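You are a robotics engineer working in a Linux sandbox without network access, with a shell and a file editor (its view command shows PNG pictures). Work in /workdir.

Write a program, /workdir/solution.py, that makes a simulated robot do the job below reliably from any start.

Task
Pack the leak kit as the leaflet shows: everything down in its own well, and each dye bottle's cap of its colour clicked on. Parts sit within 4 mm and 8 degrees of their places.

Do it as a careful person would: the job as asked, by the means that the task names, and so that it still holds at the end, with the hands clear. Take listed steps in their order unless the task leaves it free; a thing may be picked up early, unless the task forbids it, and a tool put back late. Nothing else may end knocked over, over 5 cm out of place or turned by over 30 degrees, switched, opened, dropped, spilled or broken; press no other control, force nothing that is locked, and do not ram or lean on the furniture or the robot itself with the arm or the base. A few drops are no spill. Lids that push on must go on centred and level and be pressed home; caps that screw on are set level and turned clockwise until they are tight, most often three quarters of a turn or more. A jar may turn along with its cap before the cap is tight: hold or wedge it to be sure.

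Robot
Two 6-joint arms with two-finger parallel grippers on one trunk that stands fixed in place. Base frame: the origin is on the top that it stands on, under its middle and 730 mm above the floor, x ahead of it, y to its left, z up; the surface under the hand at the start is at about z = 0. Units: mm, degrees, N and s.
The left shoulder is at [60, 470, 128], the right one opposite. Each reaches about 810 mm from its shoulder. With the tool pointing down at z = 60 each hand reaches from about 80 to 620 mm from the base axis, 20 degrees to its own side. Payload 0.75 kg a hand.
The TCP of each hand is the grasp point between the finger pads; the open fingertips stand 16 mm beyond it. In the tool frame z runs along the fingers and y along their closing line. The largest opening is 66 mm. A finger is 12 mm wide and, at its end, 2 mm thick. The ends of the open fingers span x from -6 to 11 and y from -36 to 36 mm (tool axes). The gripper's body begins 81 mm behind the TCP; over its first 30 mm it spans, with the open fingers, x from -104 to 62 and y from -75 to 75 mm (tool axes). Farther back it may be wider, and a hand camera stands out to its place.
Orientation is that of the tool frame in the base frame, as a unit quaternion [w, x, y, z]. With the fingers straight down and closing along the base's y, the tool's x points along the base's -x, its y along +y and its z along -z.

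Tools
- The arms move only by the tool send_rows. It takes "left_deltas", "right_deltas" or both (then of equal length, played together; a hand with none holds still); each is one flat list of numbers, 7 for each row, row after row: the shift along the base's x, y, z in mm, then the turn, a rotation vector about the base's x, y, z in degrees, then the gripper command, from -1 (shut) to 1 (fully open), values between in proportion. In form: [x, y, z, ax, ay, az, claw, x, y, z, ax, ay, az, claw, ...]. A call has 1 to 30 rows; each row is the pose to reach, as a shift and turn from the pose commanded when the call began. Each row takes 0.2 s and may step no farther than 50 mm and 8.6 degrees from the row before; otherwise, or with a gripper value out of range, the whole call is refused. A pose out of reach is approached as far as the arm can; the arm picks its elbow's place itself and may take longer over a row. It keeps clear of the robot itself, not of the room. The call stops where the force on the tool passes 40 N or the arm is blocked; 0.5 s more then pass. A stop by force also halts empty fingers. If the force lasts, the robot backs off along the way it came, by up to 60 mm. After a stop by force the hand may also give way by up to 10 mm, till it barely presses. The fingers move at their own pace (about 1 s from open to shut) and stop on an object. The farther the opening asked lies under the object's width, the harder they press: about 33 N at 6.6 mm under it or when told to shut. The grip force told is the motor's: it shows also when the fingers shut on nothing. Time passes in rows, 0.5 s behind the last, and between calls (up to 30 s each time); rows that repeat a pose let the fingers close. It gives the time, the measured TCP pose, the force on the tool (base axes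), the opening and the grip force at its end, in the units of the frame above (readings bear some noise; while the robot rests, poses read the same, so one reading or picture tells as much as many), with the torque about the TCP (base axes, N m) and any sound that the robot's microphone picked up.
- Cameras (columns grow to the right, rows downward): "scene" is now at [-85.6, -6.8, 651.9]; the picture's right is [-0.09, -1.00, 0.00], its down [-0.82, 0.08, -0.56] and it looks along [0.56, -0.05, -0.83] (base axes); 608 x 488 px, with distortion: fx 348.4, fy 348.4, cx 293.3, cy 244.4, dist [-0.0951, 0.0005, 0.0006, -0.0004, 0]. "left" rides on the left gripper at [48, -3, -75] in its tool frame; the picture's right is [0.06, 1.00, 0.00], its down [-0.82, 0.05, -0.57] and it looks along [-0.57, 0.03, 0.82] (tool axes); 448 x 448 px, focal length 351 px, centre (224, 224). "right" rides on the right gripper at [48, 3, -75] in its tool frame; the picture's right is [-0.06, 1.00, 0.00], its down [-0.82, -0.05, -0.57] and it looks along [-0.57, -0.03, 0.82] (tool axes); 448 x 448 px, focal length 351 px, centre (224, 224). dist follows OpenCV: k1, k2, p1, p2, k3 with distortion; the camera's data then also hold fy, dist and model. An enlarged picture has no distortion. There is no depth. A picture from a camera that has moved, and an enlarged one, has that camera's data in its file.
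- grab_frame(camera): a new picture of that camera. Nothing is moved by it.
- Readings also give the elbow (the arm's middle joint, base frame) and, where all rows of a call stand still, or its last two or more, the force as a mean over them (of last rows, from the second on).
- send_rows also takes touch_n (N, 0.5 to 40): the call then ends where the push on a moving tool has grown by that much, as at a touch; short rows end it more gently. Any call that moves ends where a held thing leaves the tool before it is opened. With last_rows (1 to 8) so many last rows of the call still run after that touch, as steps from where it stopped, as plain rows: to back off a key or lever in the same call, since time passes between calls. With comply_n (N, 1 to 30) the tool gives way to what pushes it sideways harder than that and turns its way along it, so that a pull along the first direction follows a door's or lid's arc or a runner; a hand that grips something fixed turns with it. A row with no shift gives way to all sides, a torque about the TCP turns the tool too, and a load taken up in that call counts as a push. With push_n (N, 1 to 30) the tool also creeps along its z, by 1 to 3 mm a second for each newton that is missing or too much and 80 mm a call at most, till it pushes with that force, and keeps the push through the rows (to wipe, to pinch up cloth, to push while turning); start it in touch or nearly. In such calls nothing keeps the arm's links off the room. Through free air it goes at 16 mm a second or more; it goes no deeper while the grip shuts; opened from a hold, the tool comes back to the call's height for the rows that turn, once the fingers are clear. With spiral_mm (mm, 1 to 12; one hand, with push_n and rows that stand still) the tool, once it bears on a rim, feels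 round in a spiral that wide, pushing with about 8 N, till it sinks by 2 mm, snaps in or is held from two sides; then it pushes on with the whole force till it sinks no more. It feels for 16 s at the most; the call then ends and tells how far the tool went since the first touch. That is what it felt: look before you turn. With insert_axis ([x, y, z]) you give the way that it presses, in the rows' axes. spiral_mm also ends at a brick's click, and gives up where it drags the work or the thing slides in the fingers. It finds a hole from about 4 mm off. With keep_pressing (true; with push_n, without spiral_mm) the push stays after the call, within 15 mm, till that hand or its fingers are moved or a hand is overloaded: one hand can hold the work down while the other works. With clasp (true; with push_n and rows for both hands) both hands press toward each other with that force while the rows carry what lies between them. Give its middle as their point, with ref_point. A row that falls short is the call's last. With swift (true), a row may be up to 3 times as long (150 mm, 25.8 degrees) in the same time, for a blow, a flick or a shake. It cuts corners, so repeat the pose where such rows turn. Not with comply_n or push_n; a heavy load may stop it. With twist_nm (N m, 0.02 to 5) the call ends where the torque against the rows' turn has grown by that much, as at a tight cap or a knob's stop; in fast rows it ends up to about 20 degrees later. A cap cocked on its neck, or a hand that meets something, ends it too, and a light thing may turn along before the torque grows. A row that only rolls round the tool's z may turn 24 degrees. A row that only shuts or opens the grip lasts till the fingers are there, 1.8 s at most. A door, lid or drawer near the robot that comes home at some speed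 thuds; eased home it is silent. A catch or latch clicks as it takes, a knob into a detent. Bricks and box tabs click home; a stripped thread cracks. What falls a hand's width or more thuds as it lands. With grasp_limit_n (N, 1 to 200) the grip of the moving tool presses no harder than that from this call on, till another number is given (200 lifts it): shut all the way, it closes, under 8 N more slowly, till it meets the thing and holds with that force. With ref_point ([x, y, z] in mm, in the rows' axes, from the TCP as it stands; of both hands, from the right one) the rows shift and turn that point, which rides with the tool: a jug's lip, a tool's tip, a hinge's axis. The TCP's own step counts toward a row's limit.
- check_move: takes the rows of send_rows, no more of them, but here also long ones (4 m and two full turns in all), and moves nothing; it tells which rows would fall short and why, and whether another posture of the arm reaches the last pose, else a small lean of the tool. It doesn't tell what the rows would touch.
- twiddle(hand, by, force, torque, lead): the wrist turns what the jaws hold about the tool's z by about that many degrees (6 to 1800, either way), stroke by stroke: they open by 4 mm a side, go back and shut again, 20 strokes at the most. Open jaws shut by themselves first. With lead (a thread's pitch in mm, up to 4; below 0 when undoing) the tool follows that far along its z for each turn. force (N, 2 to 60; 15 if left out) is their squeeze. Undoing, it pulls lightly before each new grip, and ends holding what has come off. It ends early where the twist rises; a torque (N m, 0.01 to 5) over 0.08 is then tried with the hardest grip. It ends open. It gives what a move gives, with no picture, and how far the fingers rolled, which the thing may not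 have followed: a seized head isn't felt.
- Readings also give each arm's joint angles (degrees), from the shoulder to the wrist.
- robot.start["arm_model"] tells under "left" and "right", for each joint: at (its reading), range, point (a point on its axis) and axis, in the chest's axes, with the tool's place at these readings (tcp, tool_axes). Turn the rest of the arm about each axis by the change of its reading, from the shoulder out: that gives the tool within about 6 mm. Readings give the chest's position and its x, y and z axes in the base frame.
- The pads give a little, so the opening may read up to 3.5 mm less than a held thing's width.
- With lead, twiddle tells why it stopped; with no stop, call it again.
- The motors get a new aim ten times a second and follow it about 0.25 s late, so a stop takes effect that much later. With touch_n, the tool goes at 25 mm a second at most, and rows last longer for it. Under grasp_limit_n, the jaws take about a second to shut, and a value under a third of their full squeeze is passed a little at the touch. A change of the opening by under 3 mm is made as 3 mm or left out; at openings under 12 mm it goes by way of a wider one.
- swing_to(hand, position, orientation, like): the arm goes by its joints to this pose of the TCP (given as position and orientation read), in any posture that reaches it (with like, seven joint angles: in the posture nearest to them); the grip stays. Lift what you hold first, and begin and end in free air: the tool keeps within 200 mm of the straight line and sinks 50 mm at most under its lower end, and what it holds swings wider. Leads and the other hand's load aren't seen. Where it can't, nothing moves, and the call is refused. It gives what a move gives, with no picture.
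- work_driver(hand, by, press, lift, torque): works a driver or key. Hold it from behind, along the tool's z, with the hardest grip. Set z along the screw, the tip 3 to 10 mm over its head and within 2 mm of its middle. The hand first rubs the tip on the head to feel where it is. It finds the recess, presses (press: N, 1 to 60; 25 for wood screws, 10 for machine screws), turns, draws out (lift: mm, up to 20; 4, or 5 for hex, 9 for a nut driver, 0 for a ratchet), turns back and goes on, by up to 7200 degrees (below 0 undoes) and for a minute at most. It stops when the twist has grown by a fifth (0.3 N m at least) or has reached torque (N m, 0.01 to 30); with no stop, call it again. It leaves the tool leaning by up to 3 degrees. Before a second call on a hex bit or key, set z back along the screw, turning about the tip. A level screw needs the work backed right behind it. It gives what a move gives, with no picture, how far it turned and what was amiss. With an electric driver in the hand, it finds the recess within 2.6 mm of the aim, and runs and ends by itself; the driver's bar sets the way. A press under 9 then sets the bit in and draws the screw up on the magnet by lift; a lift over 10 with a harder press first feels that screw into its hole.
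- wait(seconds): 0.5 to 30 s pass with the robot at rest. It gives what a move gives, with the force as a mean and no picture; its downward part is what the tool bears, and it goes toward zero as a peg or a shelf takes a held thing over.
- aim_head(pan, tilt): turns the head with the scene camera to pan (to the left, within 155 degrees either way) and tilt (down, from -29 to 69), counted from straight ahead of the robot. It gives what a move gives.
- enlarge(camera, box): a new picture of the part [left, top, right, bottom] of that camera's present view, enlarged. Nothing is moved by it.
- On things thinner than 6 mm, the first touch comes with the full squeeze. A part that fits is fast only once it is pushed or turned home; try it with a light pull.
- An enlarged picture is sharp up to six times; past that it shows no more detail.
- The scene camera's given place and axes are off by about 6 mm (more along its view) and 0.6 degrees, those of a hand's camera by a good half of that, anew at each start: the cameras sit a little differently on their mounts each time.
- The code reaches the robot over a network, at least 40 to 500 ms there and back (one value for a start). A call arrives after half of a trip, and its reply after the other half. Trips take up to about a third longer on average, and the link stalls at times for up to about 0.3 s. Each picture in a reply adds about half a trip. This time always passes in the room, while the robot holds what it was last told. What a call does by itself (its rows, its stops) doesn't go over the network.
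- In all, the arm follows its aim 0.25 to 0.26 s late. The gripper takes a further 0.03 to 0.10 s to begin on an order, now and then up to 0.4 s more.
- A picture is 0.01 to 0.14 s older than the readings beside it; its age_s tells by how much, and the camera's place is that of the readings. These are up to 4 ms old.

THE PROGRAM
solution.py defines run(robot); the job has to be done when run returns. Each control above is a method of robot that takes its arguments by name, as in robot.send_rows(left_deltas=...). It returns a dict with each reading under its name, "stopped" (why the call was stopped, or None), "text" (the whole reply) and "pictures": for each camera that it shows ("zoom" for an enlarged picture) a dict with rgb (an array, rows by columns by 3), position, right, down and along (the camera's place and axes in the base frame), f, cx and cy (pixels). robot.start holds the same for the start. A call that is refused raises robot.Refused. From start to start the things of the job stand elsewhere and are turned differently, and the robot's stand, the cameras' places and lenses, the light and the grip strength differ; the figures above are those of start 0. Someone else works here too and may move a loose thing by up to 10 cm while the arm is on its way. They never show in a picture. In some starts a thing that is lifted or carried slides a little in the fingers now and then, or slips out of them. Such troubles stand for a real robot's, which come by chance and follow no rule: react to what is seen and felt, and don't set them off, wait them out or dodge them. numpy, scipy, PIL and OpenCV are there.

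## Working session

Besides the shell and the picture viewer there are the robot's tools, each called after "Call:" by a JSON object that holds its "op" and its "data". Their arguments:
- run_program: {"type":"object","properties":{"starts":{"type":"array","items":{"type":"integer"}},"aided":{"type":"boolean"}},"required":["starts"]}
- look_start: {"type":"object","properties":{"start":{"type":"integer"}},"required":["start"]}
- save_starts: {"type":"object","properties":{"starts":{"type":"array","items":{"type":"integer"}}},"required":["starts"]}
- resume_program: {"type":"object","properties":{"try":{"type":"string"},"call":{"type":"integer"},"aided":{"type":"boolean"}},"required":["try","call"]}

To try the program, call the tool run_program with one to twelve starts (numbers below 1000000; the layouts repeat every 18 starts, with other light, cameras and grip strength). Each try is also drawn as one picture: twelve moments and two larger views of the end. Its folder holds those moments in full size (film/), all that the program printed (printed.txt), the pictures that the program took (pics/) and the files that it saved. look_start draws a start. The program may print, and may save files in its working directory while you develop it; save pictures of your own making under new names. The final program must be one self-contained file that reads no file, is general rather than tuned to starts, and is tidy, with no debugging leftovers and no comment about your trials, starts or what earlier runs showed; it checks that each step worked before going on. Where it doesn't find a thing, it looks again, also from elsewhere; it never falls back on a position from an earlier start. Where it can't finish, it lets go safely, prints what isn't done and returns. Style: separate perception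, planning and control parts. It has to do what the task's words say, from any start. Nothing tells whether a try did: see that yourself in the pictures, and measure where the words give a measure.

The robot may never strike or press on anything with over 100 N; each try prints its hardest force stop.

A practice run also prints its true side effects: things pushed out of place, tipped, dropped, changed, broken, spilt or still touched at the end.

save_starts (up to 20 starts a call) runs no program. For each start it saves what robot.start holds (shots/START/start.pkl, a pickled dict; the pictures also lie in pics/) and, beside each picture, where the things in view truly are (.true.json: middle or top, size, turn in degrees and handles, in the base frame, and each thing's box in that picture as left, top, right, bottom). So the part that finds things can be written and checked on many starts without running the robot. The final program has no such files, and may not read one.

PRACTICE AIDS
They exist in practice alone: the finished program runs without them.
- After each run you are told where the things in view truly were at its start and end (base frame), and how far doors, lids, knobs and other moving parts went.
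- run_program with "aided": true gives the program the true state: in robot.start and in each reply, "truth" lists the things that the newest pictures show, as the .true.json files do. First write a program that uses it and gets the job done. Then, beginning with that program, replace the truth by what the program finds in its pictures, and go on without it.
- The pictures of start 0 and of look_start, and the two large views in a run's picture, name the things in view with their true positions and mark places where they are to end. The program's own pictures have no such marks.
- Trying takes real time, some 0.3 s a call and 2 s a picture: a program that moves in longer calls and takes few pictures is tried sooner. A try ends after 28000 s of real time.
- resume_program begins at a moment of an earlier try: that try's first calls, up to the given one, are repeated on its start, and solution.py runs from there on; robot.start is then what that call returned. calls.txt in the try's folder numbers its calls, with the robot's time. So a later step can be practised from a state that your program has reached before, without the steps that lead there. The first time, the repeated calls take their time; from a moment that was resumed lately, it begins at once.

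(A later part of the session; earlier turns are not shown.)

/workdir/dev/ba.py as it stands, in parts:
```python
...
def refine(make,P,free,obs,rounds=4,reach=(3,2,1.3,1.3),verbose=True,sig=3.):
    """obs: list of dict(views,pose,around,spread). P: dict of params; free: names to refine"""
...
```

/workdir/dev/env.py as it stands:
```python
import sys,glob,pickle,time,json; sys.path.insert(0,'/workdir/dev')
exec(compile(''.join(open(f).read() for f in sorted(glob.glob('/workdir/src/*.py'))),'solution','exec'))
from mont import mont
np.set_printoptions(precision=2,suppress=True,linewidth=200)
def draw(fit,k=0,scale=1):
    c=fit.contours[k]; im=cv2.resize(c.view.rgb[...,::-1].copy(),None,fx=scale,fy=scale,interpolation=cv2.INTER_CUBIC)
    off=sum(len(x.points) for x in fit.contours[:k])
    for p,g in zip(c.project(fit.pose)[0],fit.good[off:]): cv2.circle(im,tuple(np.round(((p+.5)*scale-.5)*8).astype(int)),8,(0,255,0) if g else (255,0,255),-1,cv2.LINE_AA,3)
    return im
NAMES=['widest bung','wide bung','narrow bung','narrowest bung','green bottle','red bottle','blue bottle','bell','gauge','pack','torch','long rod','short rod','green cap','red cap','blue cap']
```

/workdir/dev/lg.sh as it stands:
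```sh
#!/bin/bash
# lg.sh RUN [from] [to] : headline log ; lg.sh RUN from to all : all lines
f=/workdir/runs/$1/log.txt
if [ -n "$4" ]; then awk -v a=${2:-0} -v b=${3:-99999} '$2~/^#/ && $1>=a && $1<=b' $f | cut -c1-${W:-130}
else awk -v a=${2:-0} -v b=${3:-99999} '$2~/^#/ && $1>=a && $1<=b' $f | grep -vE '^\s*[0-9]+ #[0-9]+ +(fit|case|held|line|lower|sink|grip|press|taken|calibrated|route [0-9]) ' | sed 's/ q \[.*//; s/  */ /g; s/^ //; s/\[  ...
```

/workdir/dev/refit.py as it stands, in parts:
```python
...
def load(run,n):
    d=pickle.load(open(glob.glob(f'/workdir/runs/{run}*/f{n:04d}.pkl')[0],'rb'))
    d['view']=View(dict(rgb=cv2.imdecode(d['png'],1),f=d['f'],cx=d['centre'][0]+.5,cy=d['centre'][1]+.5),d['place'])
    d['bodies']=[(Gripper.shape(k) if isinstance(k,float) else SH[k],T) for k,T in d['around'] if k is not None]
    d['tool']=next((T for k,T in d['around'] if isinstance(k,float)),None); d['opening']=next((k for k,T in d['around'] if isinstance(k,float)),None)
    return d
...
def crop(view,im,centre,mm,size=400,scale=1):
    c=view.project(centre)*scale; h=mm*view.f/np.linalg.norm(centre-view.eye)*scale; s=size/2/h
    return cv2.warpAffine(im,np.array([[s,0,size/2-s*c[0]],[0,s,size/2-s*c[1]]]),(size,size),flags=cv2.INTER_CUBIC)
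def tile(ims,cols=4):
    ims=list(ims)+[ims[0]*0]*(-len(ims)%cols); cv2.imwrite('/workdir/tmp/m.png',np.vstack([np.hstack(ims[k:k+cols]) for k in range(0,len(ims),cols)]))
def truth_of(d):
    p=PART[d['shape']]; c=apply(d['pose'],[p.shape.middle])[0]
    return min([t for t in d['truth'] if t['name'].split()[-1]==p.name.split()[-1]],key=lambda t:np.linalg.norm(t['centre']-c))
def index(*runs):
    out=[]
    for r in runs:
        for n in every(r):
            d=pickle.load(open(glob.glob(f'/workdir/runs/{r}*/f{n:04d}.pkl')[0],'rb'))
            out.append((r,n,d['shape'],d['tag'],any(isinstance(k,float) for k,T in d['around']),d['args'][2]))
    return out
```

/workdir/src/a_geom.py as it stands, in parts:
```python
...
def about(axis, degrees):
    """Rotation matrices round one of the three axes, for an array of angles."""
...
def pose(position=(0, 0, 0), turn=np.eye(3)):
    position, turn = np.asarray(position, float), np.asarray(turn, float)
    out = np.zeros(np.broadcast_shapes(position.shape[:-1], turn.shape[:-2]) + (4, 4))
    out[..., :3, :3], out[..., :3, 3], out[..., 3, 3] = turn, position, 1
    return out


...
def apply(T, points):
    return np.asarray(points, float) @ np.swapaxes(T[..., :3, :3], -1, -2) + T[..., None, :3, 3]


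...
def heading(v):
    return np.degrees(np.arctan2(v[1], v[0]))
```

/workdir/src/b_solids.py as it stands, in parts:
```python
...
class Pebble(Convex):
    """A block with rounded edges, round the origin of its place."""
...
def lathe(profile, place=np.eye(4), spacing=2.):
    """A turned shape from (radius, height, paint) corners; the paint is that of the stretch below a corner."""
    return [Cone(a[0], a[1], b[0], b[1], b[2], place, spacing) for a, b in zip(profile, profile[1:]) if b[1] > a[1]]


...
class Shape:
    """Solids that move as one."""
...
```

```bash
cd /workdir && cat > dev/v.py <<'E'
from refit import *
ims=[]
for n in (92,117,118,109):
    d=load('022_start13',n); v=d['view']; p=PART[d['shape']]; c=apply(d['case']@p.seat,[25*Z])[0]
    im=cv2.imread(glob.glob(f'/workdir/runs/022_start13/d{n:04d}.jpg')[0])
    ims+=[crop(v,v.rgb[...,::-1].copy(),c,36,350),crop(v,im,c,36,350)]
tile(ims,4)
E
cd dev; timeout 100 python3 v.py; cd ..; for r in 0 2 4 7 10 13; do awk '/SET .*bung final/{printf "\n%s t%s:",$4,$10; on=1} on&&/ sink /{gsub(/[][]/," "); printf " s%s",$6} on&&/ press /{gsub(/[][]/," "); printf " p%s(%s,%s,%s)",$4,$5,$6,$7} on&&/(PACKED|LEFT)/{printf " %s",$3; on=0}' runs/022_start$r/log.txt; done
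```

```text
widest t1: s0.6 s4.9 p6(0.1,-0.,-0.5) p10(0.1,-1.8,-2.4) p14(0.2,-0.5,-0.7) p18(-0.2,-0.8,-1.1) PACKED
wide t0: s2.5 s5. p6(0.1,-0.,-0.3) p10(-0.1,-1.,-2.7) p14(0.3,-1.1,-2.7) PACKED
narrow t20: s2.4 s6.8 p6(0.7,0.7,-3.3) p10(0.4,1.4,-1.1) p14(0.3,2.2,-2.2) PACKED
narrowest t1: s0.9 s4.9 p6(0.1,-0.,-0.2) p10(0.2,-0.5,-2.5) p14(0.4,-0.4,-0.3) p18(0.5,-2.2,-4.3) PACKED
widest t40: s-0.3 s6.4 p6(1.,2.6,-4.2) p10(0.,2.2,-1.8) PACKED
wide t0: s0.3 s7.3 p6(0.4,-0.2,-0.5) p10(0.7,-1.7,-3.) p14(0.2,-0.4,-1.1) p18(0.5,-0.8,-1.6) p22(0.3,-0.7,-2.2) PACKED
narrow t9: s2.8 s7.6 p6(-0.,-0.1,-0.2) p10(-0.3,1.6,-2.1) p14(-0.2,0.6,-2.) p18(-0.7,2.,-2.2) p22(-0.5,0.9,-1.9) PACKED
narrowest t31: s-0.5 s0.9 LEFT
widest t41: s0.6 s5.7 p6(-0.1,-1.7,-2.1) p10(-0.5,-1.9,-1.8) p14(-1.,-3.5,-0.9) PACKED
wide t10: s1.4 s4.5 p6(0.2,-0.3,-0.7) p10(-1.,-1.3,-2.7) p14(-0.1,-0.2,-0.2) PACKED
narrow t31:
narrow t30: s2.6 s4. p6(0.8,5.,-8.5) LEFT
narrowest t41: s2.5 s7.6 p6(-0.2,0.1,-0.9) p10(-1.7,-1.2,-2.5) p14(-1.1,-1.5,-2.6) LEFT
widest t51: s-1.8 s1.4 p6(-0.1,1.3,-1.1) PACKED
wide t10: s2. s5.3 p6(-0.,-0.3,-0.5) p10(-0.5,-2.2,-3.) p14(-0.2,-1.,-1.) PACKED
narrow t10: s2.2 s7.5 p6(-0.,0.,-0.1) p10(-0.3,1.1,-1.8) p14(0.2,0.8,-1.6) p18(0.2,1.2,-0.7) p22(-0.3,0.6,-1.3) p26(0.1,0.3,-0.9) PACKED
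narrowest t30: s2.2 s8.2 p6(0.8,-2.,-2.1) p10(0.1,-2.5,-2.9) p14(0.1,-2.2,-1.1) p18(-0.1,-5.1,-2.7) LEFT
widest t50: s2.6 s2.5 p6(0.4,1.7,-2.8) PACKED
wide t0: s0.5 s4. p6(-0.2,-0.1,-0.9) p10(-0.7,0.2,-3.) PACKED
narrow t19: s1.1 s5.8 p6(-0.2,1.,-2.2) p10(-0.1,2.3,-2.5) p14(0.,0.7,-0.3) PACKED
narrowest t10: s1. s7.3 p6(0.,0.,-0.2) p10(-0.4,-0.9,-3.) p14(-0.4,-0.3,-1.8) p18(-0.1,-0.8,-1.4) PACKED
widest t30: s-0.7 s-0.5 PACKED
wide t0: s3.2 p6(0.1,-0.1,-0.3) p10(-1.7,-2.6,-8.) p14(-0.7,0.6,-1.5) PACKED
narrow t29: s4. p6(0.7,3.4,-7.3) p10(0.6,2.,-1.6) p14(0.3,2.9,-1.6) LEFT
narrowest t30: s1.6 s7.1 p6(0.1,-3.,-2.) p10(-0.3,-2.9,-1.9) p14(-0.5,-2.4,-0.9) p18(-0.,-7.1,-3.3) LEFT
```

View /workdir/tmp/m.png

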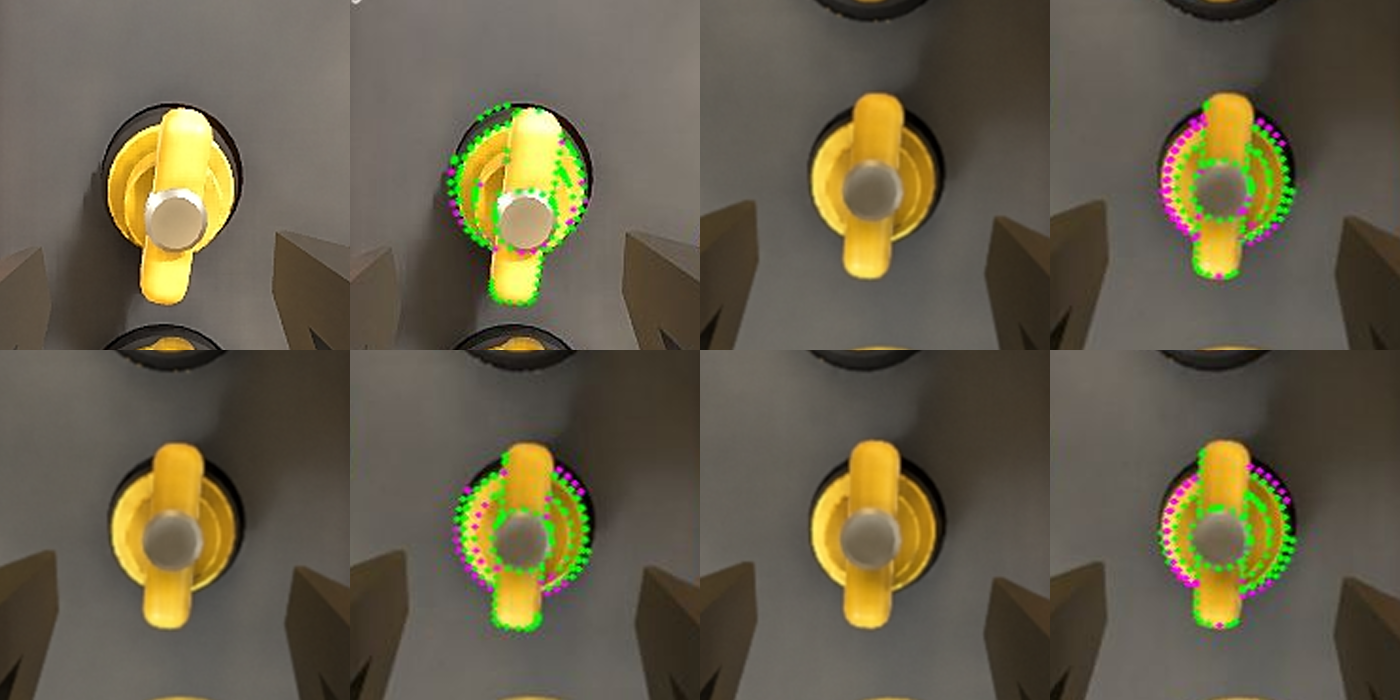

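```bash
cd /workdir && W=125 dev/lg.sh 022_start13 758 799 all | cut -c5- | sed 's/  */ /g'; W=125 dev/lg.sh 022_start7 714 732 all | cut -c5- | sed 's/  */ /g'
```

```text
 #546 held d195 q0.97/131 [ 0.3 -0. 0.1 -0.2 0.8 0.2] w 12.90 
 #546 SET long rod final cost 7.99 tilt 39 lift 15.0 q [ 34. 51. 49.6 35.3 60.4 108.4]
 #546 route 3.64 0.07
 #548 case d196 q0.54/254 [-0.4 0.2 -0.1 0. -0. -0. ]
 #548 case d197 q0.55/254 [-0.5 0.4 -0.1 0.2 -0.2 0. ]
 #548 held d198 q0.95/133 [ 0.3 0. -0.3 -0. 0.8 0. ] w 12.90 
 #555 line [-0.4 0.4 -0.5 -0.6 -0.1] -> [-0.9 -1.1 -0.8 -0.1 -0.2] h15 7
 #556 case d199 q0.78/176 [-0.5 -0. -0.1 -0. -0. -0. ]
 #556 held d200 q0.90/132 [-0.1 0. 0.1 0. -0.3 -0. ] w 12.90 
 #563 line [-1.4 -1.1 -0.5 -1. -0.3] -> [ 5.7 1.6 -0.1 -2. -0.5] h4 7
 #564 case d201 q0.71/145 [ 0. 0.3 0.1 0. -0. -0. ]
 #564 held d202 q0.92/131 [ 0.1 -0. -0. 0.1 -0.2 -0.1] w 12.90 
 #569 line [ 5.8 1.9 0.1 -0.3 -0.7] -> [ 0. -0.1 0.1 0.1 0.2] h20 5
 #570 lower [-1.4 -1.8 -1.8 -0.6 -0.1 0.2] 1
 #571 held d203 q0.92/131 [ 0.1 0. -0.1 0. 0.1 0. ] w 12.90 
 #573 grip 26.10 -> 25.80 0.10
 #576 case d204 q0.73/346 [ 0.1 0. 0.1 -0. -0.1 -0. ]
 #576 fit long rod d205 q0.51/159 [-1.6 -0.6 0. -0.1 -0. -1.3]
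 #576 fit long rod d206 q0.36/153 [ 5.3 -1.9 2. -3.3 -0. -3.5]
 #576 PACKED long rod [-1.6 -0.6 0. -0.1 -0. -1.3] TRUE [-5.7 -9.5 2.7] tilt 50 yaw 90.0
 #579 plan short rod False 0.02
 #464 held d164 q0.93/212 [ 0.2 -0.1 0.3 -0. -0.5 0.2] w 13.10 
 #464 SET long rod final cost 4.27 tilt 0 lift 10.0 q [ 35.9 38. 65.1 -3.3 78.6 -55.2]
 #466 case d165 q0.94/96 [-0.4 -0.1 0.2 -0. -0. -0. ]
 #466 held d166 q0.83/213 [-0.1 0.1 0.4 -0. -0.2 -0. ] w 13.10 
 #469 line [-0.1 1. 0.1 -0.8 -0. ] -> [ 0.2 -0.3 0.1 -0.8 -0.1] h9 3
 #470 case d167 q0.77/124 [ 0.2 -0.1 -0.3 -0.1 0. -0.1]
 #470 held d168 q0.87/213 [ 0. -0.1 -0.1 0. 0.1 -0. ] w 13.10 
 #472 line [ 0.4 -0.5 -0.1 -0.8 -0.2] -> [ 0.2 0.1 0.1 -0.6 0.1] h10 2
 #473 case d169 q0.86/133 [-0.3 -0.5 -0.2 0. -0. -0. ]
 #473 held d170 q0.88/213 [-0. 0. 0. -0. -0. 0.] w 13.10 
 #473 line [-0. -0.4 0.1 -0.9 0.1] -> [-0. -0.4 0.1 -0.9 0.1] h10 0
 #474 lower [ 0.3 -0.3 1.2 -0.5 0.8 -0.1] 1
 #475 held d171 q0.88/213 [-0. 0. 0.1 -0. -0.1 0.1] w 13.10 
 #477 grip 22.10 -> 22.10 0.00
 #480 case d172 q0.71/304 [-0. 0. -0.1 -0. 0. 0.1]
 #480 fit long rod d173 q0.38/226 [-0. -0.3 -0.3 0.7 0. -0.1]
 #480 fit long rod d174 q0.38/226 [-0. -0.2 0.1 1.1 0. -0.1]
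 #480 LEFT long rod None 
```

```bash
cd /workdir && W=110 dev/lg.sh 022_start4 | grep -vE "PACKED|plan " | awk '$1>200' | sed 's/ w [0-9.]*//; s/ cost//' | head -100
```

```text
214 #144 SET wide bung final 0.16 tilt 10 lift 0.0
241 #168 TAKE narrow bung left [472.3 234.4 36.8] tilt 30
256 #180 SET narrow bung final 0.63 tilt 31 lift -0.0
260 #182 SET narrow bung final 0.80 tilt 30 lift 0.0
279 #200 LEFT narrow bung [1.1 0.5 7. 0.4 0.6 5. ] TRUE [2.7 0.3 -0.9] tilt 1 yaw -85.0
279 #203 TAKE narrow bung left [421.3 -65.3 55.9] tilt 30
298 #217 PRESS ON narrow bung
309 #229 LEFT narrow bung [-0.9 1.5 3. -2.2 -6.5 3.6] TRUE [1.7 1.3 -1.9] tilt 7 yaw -86.0
309 #232 TAKE narrow bung left [419.3 -64.3 51.9] tilt 23
327 #245 PRESS ON narrow bung
340 #257 LEFT narrow bung [-1.1 1.3 2.5 -2.9 -5.8 4. ] TRUE [1.9 1.5 -1.4] tilt 7 yaw -86.0
340 #260 TAKE narrow bung left [419.1 -64.5 51.4] tilt 24
356 #272 PRESS ON narrow bung
368 #284 LEFT narrow bung [-1.1 1.4 2.7 -3.5 -6.3 3.7] TRUE [1.8 1.4 -1.6] tilt 7 yaw -86.0
368 #287 TAKE narrow bung left [419.2 -64.4 51.6] tilt 24
382 #298 STOPPED stopped in row 2 (left hand): the held thing left the tool; the commanded pose is now the mea
382 #298 SETBACK stopped in row 2 (left hand): the held thing left the tool; the commanded pose is now the mea
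384 #303 CASE MOVED [2.7 0.2 0. 0. 0. -0.5]
384 #303 TAKE narrow bung left [421.9 -63.6 51.7] tilt 24
399 #315 PRESS ON narrow bung
401 #317 STOPPED stopped in row 3 (left hand): the held thing left the tool; the commanded pose is now the mea
401 #317 SETBACK stopped in row 3 (left hand): the held thing left the tool; the commanded pose is now the mea
407 #326 CASE MOVED [-2.8 0.4 0. 0. 0. 0.5]
407 #326 TAKE narrow bung left [418.3 -62.6 48.8] tilt 24
420 #336 PRESS ON narrow bung
432 #348 LEFT narrow bung [-1.1 1.4 2.4 -4.2 -6.1 4.3] TRUE [2.1 0.9 -1.3] tilt 7 yaw -86.0
439 #352 TAKE narrowest bung right [580.6 -473.8 37. ] tilt 40
457 #366 SET narrowest bung final 3.89 tilt 41 lift 0.0
477 #382 LEFT narrowest bung [-2.4 -0.4 2.1 -0.7 -8.3 4.3] TRUE [2.5 0.6 -1. ] tilt 9 yaw 95.0
484 #386 TAKE narrowest bung left [417.5 -17.6 51. ] tilt 14
500 #396 PRESS ON narrowest bung
511 #411 TAKE pack left [625.8 308.7 29.8] tilt 11
525 #421 SET pack final 3.04 tilt 10 lift 6.7
559 #444 BLOCKED pack TRUE [4.1 -0.2 -1. ] tilt 19 yaw 91.0
560 #446 SET pack final 3.57 tilt 10 lift 3.3
606 #481 LEFT pack None 
612 #488 FOUND [('pack', [487.0, 52.0, 46.0])] missing [] 0.37
612 #489 TAKE pack left [486.6 52.4 46.5] tilt 20
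620 #493 TAKE pack left [487. 53.1 49.8] tilt 18
636 #506 SET pack final 4.01 tilt 40 lift 6.7
652 #521 BLOCKED pack TRUE [3. -0.4 -0.6] tilt 23 yaw -90.0
654 #523 SET pack [480.1 53.1 33.4] 0.00 tilt 38 lift 0.0
654 #523 route -8.59 0.01
668 #533 SET pack final 7.20 tilt 42 lift 10.0
668 #533 route 3.24 0.02
683 #549 LEFT pack [1.2 -0.1 7.5 -0.3 14.8 2. ] TRUE [3.1 -0.9 -0.8] tilt 25 yaw -88.0
683 #552 TAKE pack left [485.9 52.9 49.8] tilt 15
688 #555 SETBACK out of reach
688 #558 TAKE pack left [486.2 53. 50.6] tilt 16
704 #572 SET pack final 4.43 tilt 39 lift 10.0
730 #597 LEFT pack [1.3 1.1 6.4 -0.7 16.9 -0.5] TRUE [3. -0.1 0.3] tilt 25 yaw -90.0
730 #600 TAKE pack left [486. 54.1 48.7] tilt 13
734 #603 SETBACK out of reach
734 #606 TAKE pack left [485.7 53.8 50.8] tilt 16
747 #617 SET pack final 3.61 tilt 40 lift 6.7
771 #639 BLOCKED pack TRUE [2.4 0. -0.4] tilt 22 yaw -90.0
772 #641 SET pack [478.6 53.8 33.8] 0.00 tilt 36 lift 0.0
772 #641 route -8.84 0.01
787 #656 LEFT pack [1.5 0.7 7.4 -0.2 22.9 0.3] TRUE [2.8 -0.6 -0.7] tilt 24 yaw -90.0
787 #659 TAKE pack left [486.2 53.6 49.7] tilt 17
803 #673 SET pack final 4.49 tilt 40 lift 10.0
837 #702 TAKE gauge right [677.9 -477.5 24.7] tilt 20
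856 #717 SET gauge [470.6 -466.1 12. ] 13.78 tilt 20 lift 0.0
878 #731 LEFT gauge [-13.9 -429.5 -13.7 -0.1 -0.4 150.3] TRUE [1.8 0.9 -0.8] tilt 0 yaw -120.0
878 #734 TAKE gauge right [471.1 -466.6 25.8] tilt 20
895 #746 SET gauge final 4.65 tilt 20 lift 6.7
895 #746 route 2.85 0.20
920 #768 TAKE bell right [571.9 -354.2 37.8] tilt 58
930 #772 SETBACK it is not where it was
935 #779 FOUND [('bell', [542.0, -310.0, 38.0])] missing [] 1.20
935 #780 TAKE bell right [542.4 -309.6 37.9] tilt 58
955 #794 SET bell final 7.34 tilt 55 lift 0.0
955 #794 route 4.36 0.38
984 #818 TAKE long rod right [654.9 -55.7 26. ] tilt 41
1008 #834 SET long rod final 8.07 tilt 33 lift 15.0
1008 #834 route 3.56 0.11
1033 #853 TAKE short rod left [654.9 100.5 25.9] tilt 36
1048 #865 SET short rod final 8.83 tilt 35 lift 15.0
1089 #899 TAKE torch right [654.9 -209.8 31.4] tilt 18
1109 #915 SET torch final 4.56 tilt 10 lift 10.0
1141 #944 TAKE blue bottle left [332.5 176.5 35.8] tilt 39
1158 #957 SET blue bottle final 4.86 tilt 40 lift 0.0
1206 #988 TAKE red bottle right [305.6 -333. 13.9] tilt 1
1222 #1001 SET red bottle [532.6 -390.7 26.2] 16.10 tilt 0 lift 0.0
1235 #1012 LEFT red bottle [31.5 -278.6 -30.5 78.4 -43.9 -0. ] TRUE [2.2 -0.3 0.4] tilt 90 yaw 150.0
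1235 #1015 TAKE red bottle right [516.8 -423.7 25.6] tilt 50
1254 #1028 SET red bottle final 3.15 tilt 40 lift -0.0
1299 #1062 TAKE green bottle left [381.2 329.6 47.7] tilt 19
1314 #1074 SET green bottle [453.4 -0.2 42. ] 13.88 tilt 21 lift 0.0
1340 #1094 LEFT green bottle [-33.3 193.9 20.7 -0.1 -0. 0. ] TRUE [2.8 0.2 -0.8] tilt 0 yaw -166.0
1350 #1099 TAKE green bottle right [452.2 -1.2 76.8] tilt 30
1364 #1109 SET green bottle final 0.85 tilt 30 lift 0.0
1364 #1109 route 1.61 0.14
1391 #1135 TAKE blue cap right [492.9 -346.6 21.7] tilt 30
1404 #1145 SET blue cap final 2.96 tilt 60 lift 0.0
1423 #1154 SOUND heard: snap
1429 #1161 capped True
1438 #1166 TAKE red cap left [711.2 194.5 21.7] tilt 45
1457 #1181 SET red cap [414.7 259.7 21.7] 40.48 tilt 3 lift 0.0
1473 #1187 BLOCKED red cap TRUE [1.9 0.1 -7.8] tilt 89 yaw 86.0
```

```bash
cd /workdir && W=130 dev/lg.sh 022_start4 1455 1490 all | cut -c5- | sed 's/  */ /g'; echo; W=130 dev/lg.sh 022_start4 511 606 all | cut -c5- | sed 's/  */ /g'; cat > dev/v.py <<'E'
from refit import *
ims=[cv2.resize(cv2.imread(glob.glob(f'/workdir/runs/{r}/d{n:04d}.jpg')[0]),(448,448)) for r,n in (('022_start13',203),('022_start13',205),('022_start7',173))]
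tile(ims,3)
E
cd dev; timeout 100 python3 v.py
```

```text
 #1179 grip 0.00 -> 23.00 33.10
 #1179 taken True TRUE [ 1.8 -0.1 -1.6] tilt 89 yaw 156.0
 #1181 held d429 q0.40/48 [-0.3 -0.1 -0.1 0. -0. -0. ] w 23.00 
 #1181 held d430 q0.68/47 [ 0.5 -0.3 -2.8 -1.5 1.3 -2.2] w 23.00 
 #1181 held d431 q0.66/47 [ 0.5 0.5 -3.4 -123.4 4.7 130.2] w 23.00 
 #1181 SET red cap [414.7 259.7 21.7] cost 40.48 tilt 3 lift 0.0 q [ 30.4 20.5 101.5 1.9 60.6 -66.5]
 #1184 case d432 q0.00/17 [ 0. 0. 0. 0. -0. 0.]
 #1184 case d433 q0.88/17 [-2.2 -4.8 0.5 -0.1 0. -0.2]
 #1184 held d434 q0.71/45 [-0. -0.1 -0. -0. -0. -0.2] w 23.00 
 #1184 line [ 0.4 0.7 -0.6 0.1 -0.2] -> [ 0.4 0.7 -0.6 0.1 -0.2] h8 0
 #1187 lower [ 0.9 -1.9 3.7 0.2 -0.7 0.3] 3
 #1187 BLOCKED red cap TRUE [ 1.9 0.1 -7.8] tilt 89 yaw 86.0
 #1189 case d435 q0.81/16 [-0.2 -0.9 1.4 -0.3 0. 0. ]
 #1189 case d436 q0.00/0 [-4.6 -6.7 -0.6 -0.3 -0.1 0.6]
 #1189 held d437 q0.71/45 [ 0.1 -0.1 -0.1 -0.1 0. -0. ] w 23.00 
 #1190 line [ 1.1 1.1 -0.6 0.2 -0. ] -> [ 0.3 0.3 -0.5 0.1 -0.1] h9 1
 #1191 case d438 q0.76/17 [-0.1 -0.8 1.4 -0.3 0. 0. ]
 #1191 case d439 q0.89/18 [-2.3 -4.3 0.5 -0.1 0.1 -0.1]
 #1191 held d440 q0.71/45 [-0. -0. -0. -0.1 0. -0. ] w 23.00 
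 #1191 line [ 0.3 0.3 -0.6 0.2 -0.1] -> [ 0.3 0.3 -0.6 0.2 -0.1] h9 0
 #1194 lower [ 0.7 -0.8 3.9 0.3 -0.7 0.3] 3
 #1194 BLOCKED red cap TRUE [ 2.7 0.7 -8.2] tilt 89 yaw 86.0
 #1196 case d441 q0.76/17 [-0.2 -0.8 1.3 -0.3 0.1 0. ]
 #1196 case d442 q0.00/0 [-4.3 -6.2 -0.9 -0.3 0.2 0.6]
 #1196 held d443 q0.76/45 [ 0. 0. 0. -0. 0. 0.] w 23.00 
 #1197 line [ 3. 1.9 -0.7 0.3 -0.4] -> [ 0.7 -0.7 -0.6 0.6 -0.6] h11 1
 #1198 case d444 q0.78/18 [-0.1 -0.8 1.3 -0.3 0. 0. ]
 #1198 case d445 q0.89/18 [-2.6 -4.1 0.5 -0.1 0.1 -0.1]
 #1198 held d446 q0.76/45 [-0. 0. 0.1 -0. -0. -0. ] w 23.00 
 #1198 line [ 0.7 -0.6 -0.7 0.6 -0.6] -> [ 0.7 -0.6 -0.7 0.6 -0.6] h11 0
 #1201 lower [ 1.6 -0.5 3.8 0.4 -1.2 0.6] 3
 #1201 BLOCKED red cap TRUE [ 3.5 0.1 -10.1] tilt 90 yaw 87.0
 #1203 case d447 q0.78/18 [-0.2 -0.8 1.4 -0.3 0. -0. ]
 #1203 case d448 q0.89/19 [-2.4 -4.5 0.5 -0.1 0. -0.2]
 #1203 held d449 q0.76/45 [ 0. -0. -0. -0. -0. -0.1] w 23.00 
 #1207 line [-5.8 -5.2 -0.7 0.9 -0.7] -> [ 0.5 0.3 -0.5 -0. -0.2] h11 4
 #1208 case d450 q0.76/17 [-0.2 -0.9 1.4 -0.3 0. 0. ]
 #1208 case d451 q1.00/17 [-2.4 -4.5 0.5 -0.1 0. -0.2]
 #1208 held d452 q0.73/45 [ 0. -0. -0. -0.1 0.1 0. ] w 23.00 
 #1208 line [ 0.5 0.3 -0.8 0.1 -0.1] -> [ 0.5 0.3 -0.8 0.1 -0.1] h11 0

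 #408 case d145 q0.86/229 [-0.1 -0. -0.6 0. 0. -0. ]
 #408 fit narrowest bung d146 q0.73/198 [-2. 0.4 0.5 -0.3 -3.3 3.9]
 #408 PACKED narrowest bung [-2. 0.4 0.5 -0.3 -3.3 3.9] TRUE [ 2. -0.1 0.6] tilt 5 yaw 94.0
 #411 TAKE pack left [625.8 308.7 29.8] tilt 11 w 28.00 q [ 13.7 50.8 45.4 5.9 78.1 140.2]
 #414 fit pack d147 q0.97/169 [-0.4 -1.2 2.3 0.6 0.4 0.5]
 #416 fit pack d148 q0.91/176 [-0.2 0.3 -0.2 0.6 0.1 0.2]
 #417 line [ 0.2 0.5 -0.1 0.2 0.1] -> [ 0.2 0.5 -0.1 0.2 0.1] h7 0
 #418 lower [-0.1 -1. 0.2 0.1 -0.3 -0.1] 1
 #419 grip 0.00 -> 27.70 7.80
 #419 taken True TRUE [ 1.8 -0.7 -1.9] tilt 0 yaw 41.0
 #421 held d149 q0.85/159 [-0.2 -0. 0.6 0.4 -0.6 0.1] w 27.70 
 #421 SET pack final cost 3.04 tilt 10 lift 6.7 q [ 46.9 52.8 37.9 -8.6 84.1 -135.2]
 #425 case d150 q0.63/237 [ 0.2 -1. -0.2 0. -0. 0. ]
 #425 held d151 q0.81/159 [ 0.1 -0.1 4.1 -0.2 2.5 0.2] w 27.70 
 #432 line [-2.4 3.2 0.2 2.8 0.5] -> [0.5 1.9 1. 2.1 0.2] h9 7
 #433 case d152 q0.82/176 [-0.2 0.1 0. 0. 0. 0. ]
 #433 held d153 q0.81/159 [-0.1 -0. 0.1 0. -0.1 0. ] w 27.70 
 #435 line [0.3 2. 1. 2. 0.2] -> [ 0.4 -0.1 1. 1.8 0.1] h17 2
 #436 case d154 q0.83/187 [-0.1 0. -0. 0. 0. -0. ]
 #436 held d155 q0.81/159 [-0. 0. 0. 0. -0. 0.] w 27.70 
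 #436 line [ 0.3 -0.1 1. 1.8 0.1] -> [ 0.3 -0.1 1. 1.8 0.1] h17 0
 #439 lower [-0.3 -0.3 -1. -0.7 -1.7 -0.2] 3
 #440 sink [-0.7 0.3 4.5 -0.6 -1.5 -0.2]
 #441 press 3 [-0.4 -0.1 -0.2 -0.1 0.1 -0. ] F [-1. -0.1 4.4]
 #442 press 4 [-3. -1. -3.2 -0.2 0.6 0. ] F [ 0.4 -1. 5.9]
 #444 held d156 q0.46/162 [-0.1 0.1 1.2 0.7 2.3 -0.3] w 27.70 
 #444 held d157 q0.79/158 [-0.8 0.1 -1.2 1. 17.7 -0.9] w 27.70 
 #444 BLOCKED pack TRUE [ 4.1 -0.2 -1. ] tilt 19 yaw 91.0
 #446 case d158 q0.76/181 [ 0.1 -0.2 -0.1 0. 0. -0. ]
 #446 held d159 q0.78/158 [-0.2 0. -0. -0.1 0.6 -0. ] w 27.70 
 #446 SET pack final cost 3.57 tilt 10 lift 3.3 q [47.1 55.4 32.8 -9.4 87.5 43.8]
 #449 case d160 q0.80/146 [ 0. -1.4 0.3 0. -0.2 -0. ]
 #449 held d161 q0.96/157 [-0.5 0.1 -0.1 -0. 2. -0.1] w 27.70 
 #456 line [-0.2 0.6 0.2 -2. -0.2] -> [ 1.4 -1.9 -0.2 -2.2 -0.1] h12 7
 #457 case d162 q0.91/119 [-0.1 0.1 -0.3 0. -0. -0.1]
 #457 held d163 q0.94/157 [-0. -0. -0. -0.1 0.1 -0. ] w 27.70 
 #464 line [ 1.3 -1.9 -0.4 -2.3 -0.2] -> [ 0.6 1. 0. -2.3 -0.2] h20 7
 #465 case d164 q0.84/137 [ 0.1 0.1 0. 0. -0.1 0. ]
 #465 held d165 q0.90/157 [-0. 0. 0.1 -0.1 -0.2 -0.1] w 27.70 
 #468 line [ 0.6 1. -0. -2.2 -0.3] -> [ 0.4 -0.2 -0.1 -1.9 -0.2] h16 3
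 #471 lower [ 2.5 0.1 -2.7 0.4 2.2 0.7] 3
 #472 sink [3.1 1. 2.6 0.5 2.3 0.8]
 #473 press 3 [ 0.3 -0.5 -0.3 0. 0.2 0.1] F [-4.4 6. 2.2]
 #474 press 4 [-0.1 -0.4 -0.2 -0.2 0.4 0.2] F [-0.2 0.2 6.4]
 #476 held d166 q0.47/137 [ 1.2 -0.1 1.2 -0.1 3.6 0.2] w 27.70 
 #476 held d167 q0.89/161 [-2. 0.2 -2.7 1.3 21.7 1. ] w 27.70 
 #478 grip 46.00 -> 45.60 0.30
 #481 case d168 q0.87/228 [ 1. -0.5 0.2 0. 0.1 -0. ]
 #481 fit pack d169 q0.40/210 [ 5.2 0.1 1.1 -0.1 -0. 0.2]
 #481 fit pack d170 q0.37/183 [-5.8 -0.9 -0.5 -1.2 -4.8 -0.2]
 #481 LEFT pack None 
```

View /workdir/tmp/m.png

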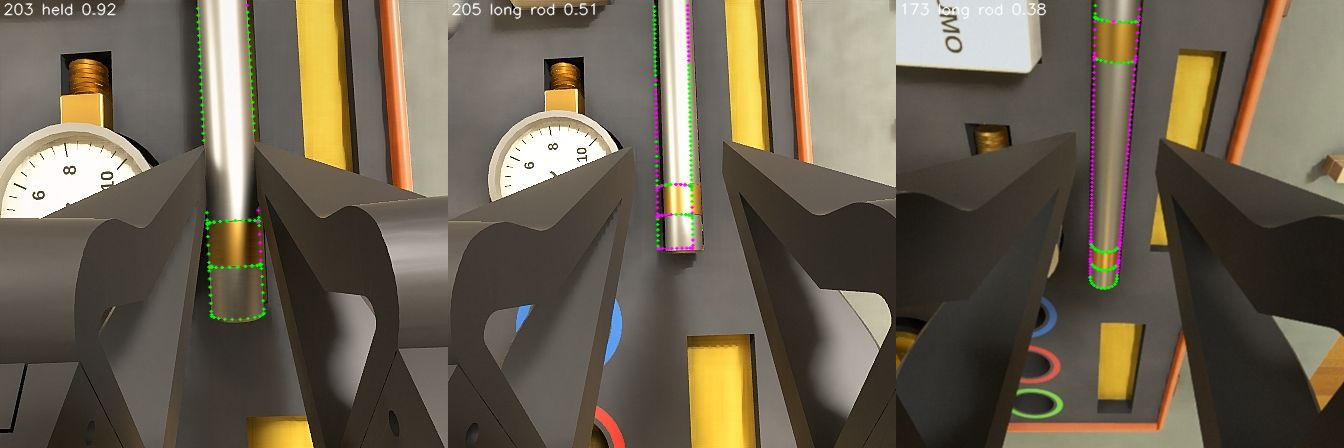

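```bash
cd /workdir && cat dev/ba.py
cat > dev/v.py <<'E'
from refit import *
ims=[]
for n in (154,155,157,164,165,167):
    ims.append(cv2.imread(glob.glob(f'/workdir/runs/022_start4/d{n:04d}.jpg')[0]))
tile(ims,3)
E
cd dev; timeout 100 python3 v.py
```

```text
from scipy.spatial import cKDTree
def refine(make,P,free,obs,rounds=4,reach=(3,2,1.3,1.3),verbose=True,sig=3.):
    """obs: list of dict(views,pose,around,spread). P: dict of params; free: names to refine"""
    P=dict(P)
    for it in range(rounds):
        S=make(P); pert=[make({**P,k:P[k]+1e-3}) for k in free]
        H=np.eye(len(free))/sig**2; g=np.zeros(len(free)); Q=[]; E=[]
        rch=reach[min(it,len(reach)-1)]
        for o in obs:
            f=Fit(o['views'],S,o['pose'],o['around'],o['spread'],reach=max(rch,o.pop('reach',0)))
            o['fit']=f
            if f.quality<.3: Q.append(f.quality); continue
            Q.append(f.quality)
            A=[];B=[];e=[];w=[]
            for c in f.contours:
                found,trust=c.search(f.pose,rch)
                err,sc=c.errors(f.pose,found); J=c.slopes(f.pose,f.centre())
                eye=(c.view.eye-f.pose[:3,3])@f.pose[:3,:3]
                p0=S.edges(eye)[0]; idx=cKDTree(p0).query(c.points)[1]
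                cols=[]
                for s2 in pert:
                    p1=s2.edges(eye)[0]
                    d=(p1[idx]-p0[idx])/1e-3 if len(p1)==len(p0) else np.zeros((len(idx),3))
                    cols.append(((d@f.pose[:3,:3].T)*J[:,:3]).sum(1))
                width=np.maximum(.3*rch,.6/sc)
                A.append(J);B.append(np.array(cols).T);e.append(err);w.append(trust/(1+(err/width)**2)**2/width**2)
            A,B,e,w=(np.concatenate(x) for x in(A,B,e,w))
            U=np.linalg.inv((A.T*w)@A+np.diag(np.asarray(o['spread'],float)**-2.)); W=(A.T*w)@B
            H+=(B.T*w)@B-W.T@U@W; g+=(B.T*w)@e-W.T@U@((A.T*w)@e); E.append(np.median(np.abs(e)))
        st=np.linalg.solve(H,g); sd=np.sqrt(np.diag(np.linalg.inv(H)))
        for k,s in zip(free,st): P[k]+=float(np.clip(s,-3,3))
        if verbose: print('round',it,'q %.3f min %.2f'%(np.mean(Q),np.min(Q)),'med err %.3f'%np.mean(E),'max step %.2f'%np.abs(st).max(),flush=True)
    if verbose: print(' '.join('%s=%.2f%s'%(k,P[k],'?' if s>.3 else '') for k,s in zip(free,sd)))
    return P
```

View /workdir/tmp/m.png

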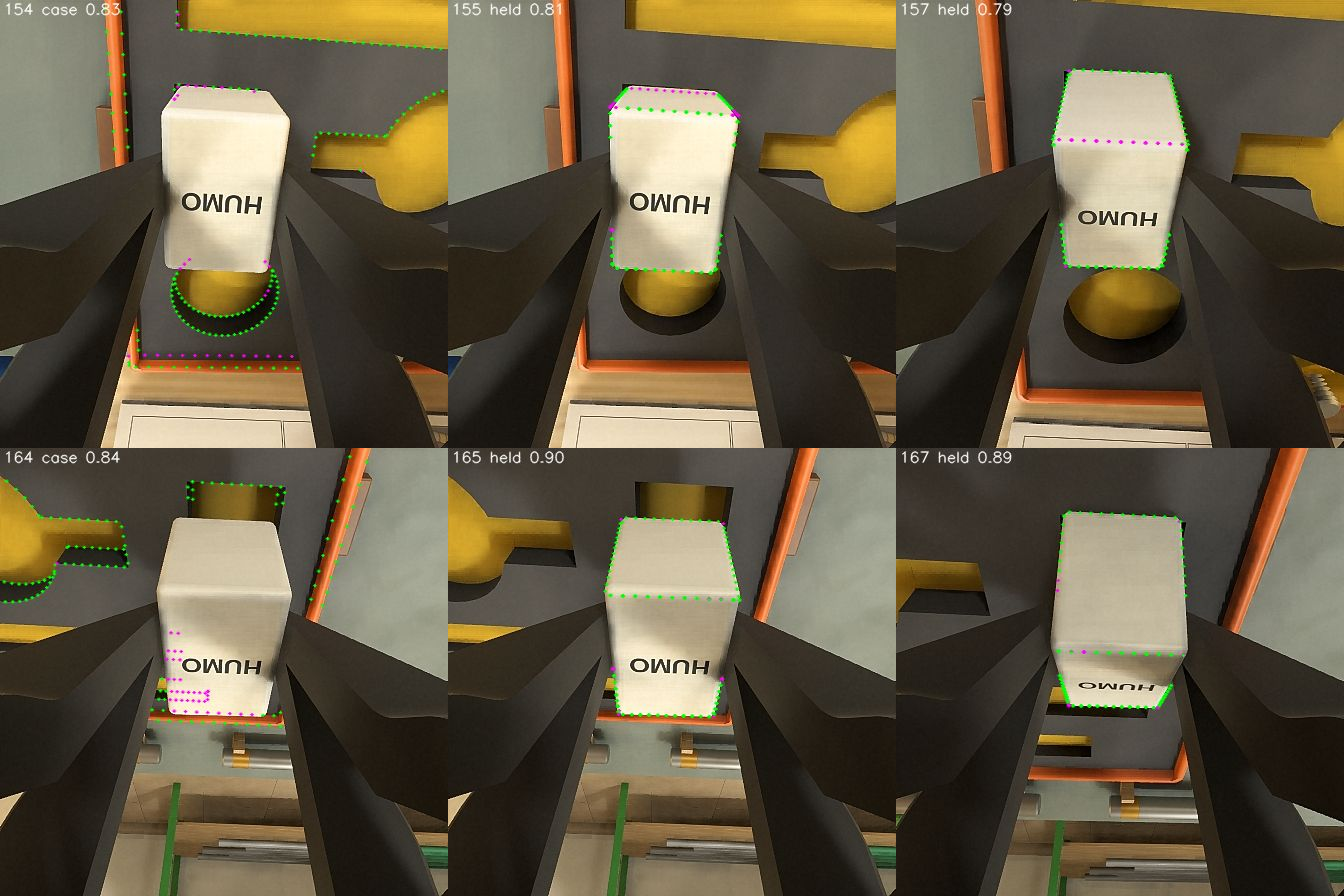

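```bash
cd /workdir && cat > dev/v.py <<'E'
from refit import *
import refit
exec(open('/workdir/dev/ba.py').read())
runs=['022_start%d'%k for k in (0,2,4,7,10,13)]
I=index(*runs); pickle.dump(I,open('/workdir/tmp/I22.pkl','wb'))
def mk(P):
    plate,radius=P['plate'],P['radius']
    s=lathe([(P['nut'], 0, ''), (P['nut'], 2.4, 'rubber'), (plate, 2.4, ''), (plate, P['z1'], 'yellow'),
                    (radius, P['z2'], 'rubber'), (radius, P['z3'], 'rubber'), (plate, P['z4'], 'rubber'), (plate, P['z5'], 'yellow'),
                    (P['hub'], P['z5'], ''), (P['hub'], P['z6'], 'yellow'), (P['stud'], P['z6'], ''), (P['stud'], P['top'], 'steel')])
    s.append(Pebble((P['wing'], P['wy'], P['wz']), 2.5, 'yellow', pose(P['wc'] * Z)))
    return Shape(s)
for name,radius,wing in (('narrowest bung',13.5,15.3),('narrow bung',17,18.75),('wide bung',21,18.75),('widest bung',26,18.75)):
    obs=[];seen={}
    for r,n,shape,tag,hand,reach in I:
        if shape!=name or tag!=name: continue
        d=load(r,n); t=truth_of(d); T=d['pose']; c=apply(T,[25*Z])[0]
        if t['tilt']>2.5 or not(t['centre'][2] in(37,49,50,25)): continue
        key=(r,t['centre'][2]>45); seen[key]=seen.get(key,0)+1
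        if seen[key]>3: continue
        if t['centre'][2]>45: c[:2]=(c[:2]+(d['case']@PART[name].seat)[:2,3])/2
        T=pose([c[0],c[1],{50:49.5,49:49.2}.get(t['centre'][2],t['centre'][2])-25],about(2,heading(T[:3,0])))
        obs.append(dict(views=[d['view']],pose=T,around=d['bodies'],spread=[3,3,.4,.7,.7,5]))
    P=dict(plate=radius-1.5,radius=radius,nut=radius-5.5,z1=5.7,z2=7.7,z3=22,z4=24,z5=27.3,hub=8.5,z6=41,stud=4.95,top=50,wing=wing,wy=4,wz=7.3,wc=40.9)
    print(name,len(obs))
    refine(mk,P,['plate','radius','z1','z4','z5','hub','z6','stud','top','wing','wy','wz','wc'],obs,rounds=3,reach=(2,1.3,1.3))
E
cd dev; timeout 570 python3 v.py
```

```text
narrowest bung 23
round 0 q 0.848 min 0.55 med err 0.172 max step 0.44
round 1 q 0.862 min 0.54 med err 0.140 max step 0.37
round 2 q 0.867 min 0.53 med err 0.138 max step 0.24
plate=12.12 radius=13.39 z1=6.22 z4=24.32 z5=26.88 hub=8.49 z6=41.56 stud=4.95 top=51.05 wing=15.35 wy=4.10 wz=7.07 wc=41.42
narrow bung 20
round 0 q 0.871 min 0.73 med err 0.150 max step 0.37
round 1 q 0.886 min 0.75 med err 0.122 max step 0.21
round 2 q 0.888 min 0.73 med err 0.124 max step 0.16
plate=15.62 radius=16.87 z1=5.87 z4=24.63 z5=26.86 hub=8.50 z6=41.72 stud=4.95 top=50.59 wing=18.69 wy=4.07 wz=7.14 wc=41.59
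wide bung 20
round 0 q 0.898 min 0.75 med err 0.132 max step 0.37
round 1 q 0.904 min 0.76 med err 0.117 max step 0.26
round 2 q 0.902 min 0.79 med err 0.115 max step 0.21
plate=19.62 radius=20.94 z1=5.79 z4=24.71 z5=26.74 hub=8.52 z6=41.27 stud=4.97 top=50.78 wing=18.69 wy=4.08 wz=7.12 wc=41.55
widest bung 23
round 0 q 0.789 min 0.08 med err 0.166 max step 0.21
round 1 q 0.796 min 0.08 med err 0.151 max step 0.15
round 2 q 0.797 min 0.08 med err 0.144 max step 0.10
plate=24.51 radius=25.82 z1=6.14 z4=24.23 z5=27.04 hub=8.42 z6=41.26 stud=4.98 top=50.21 wing=18.78 wy=4.07 wz=7.17 wc=41.21
```

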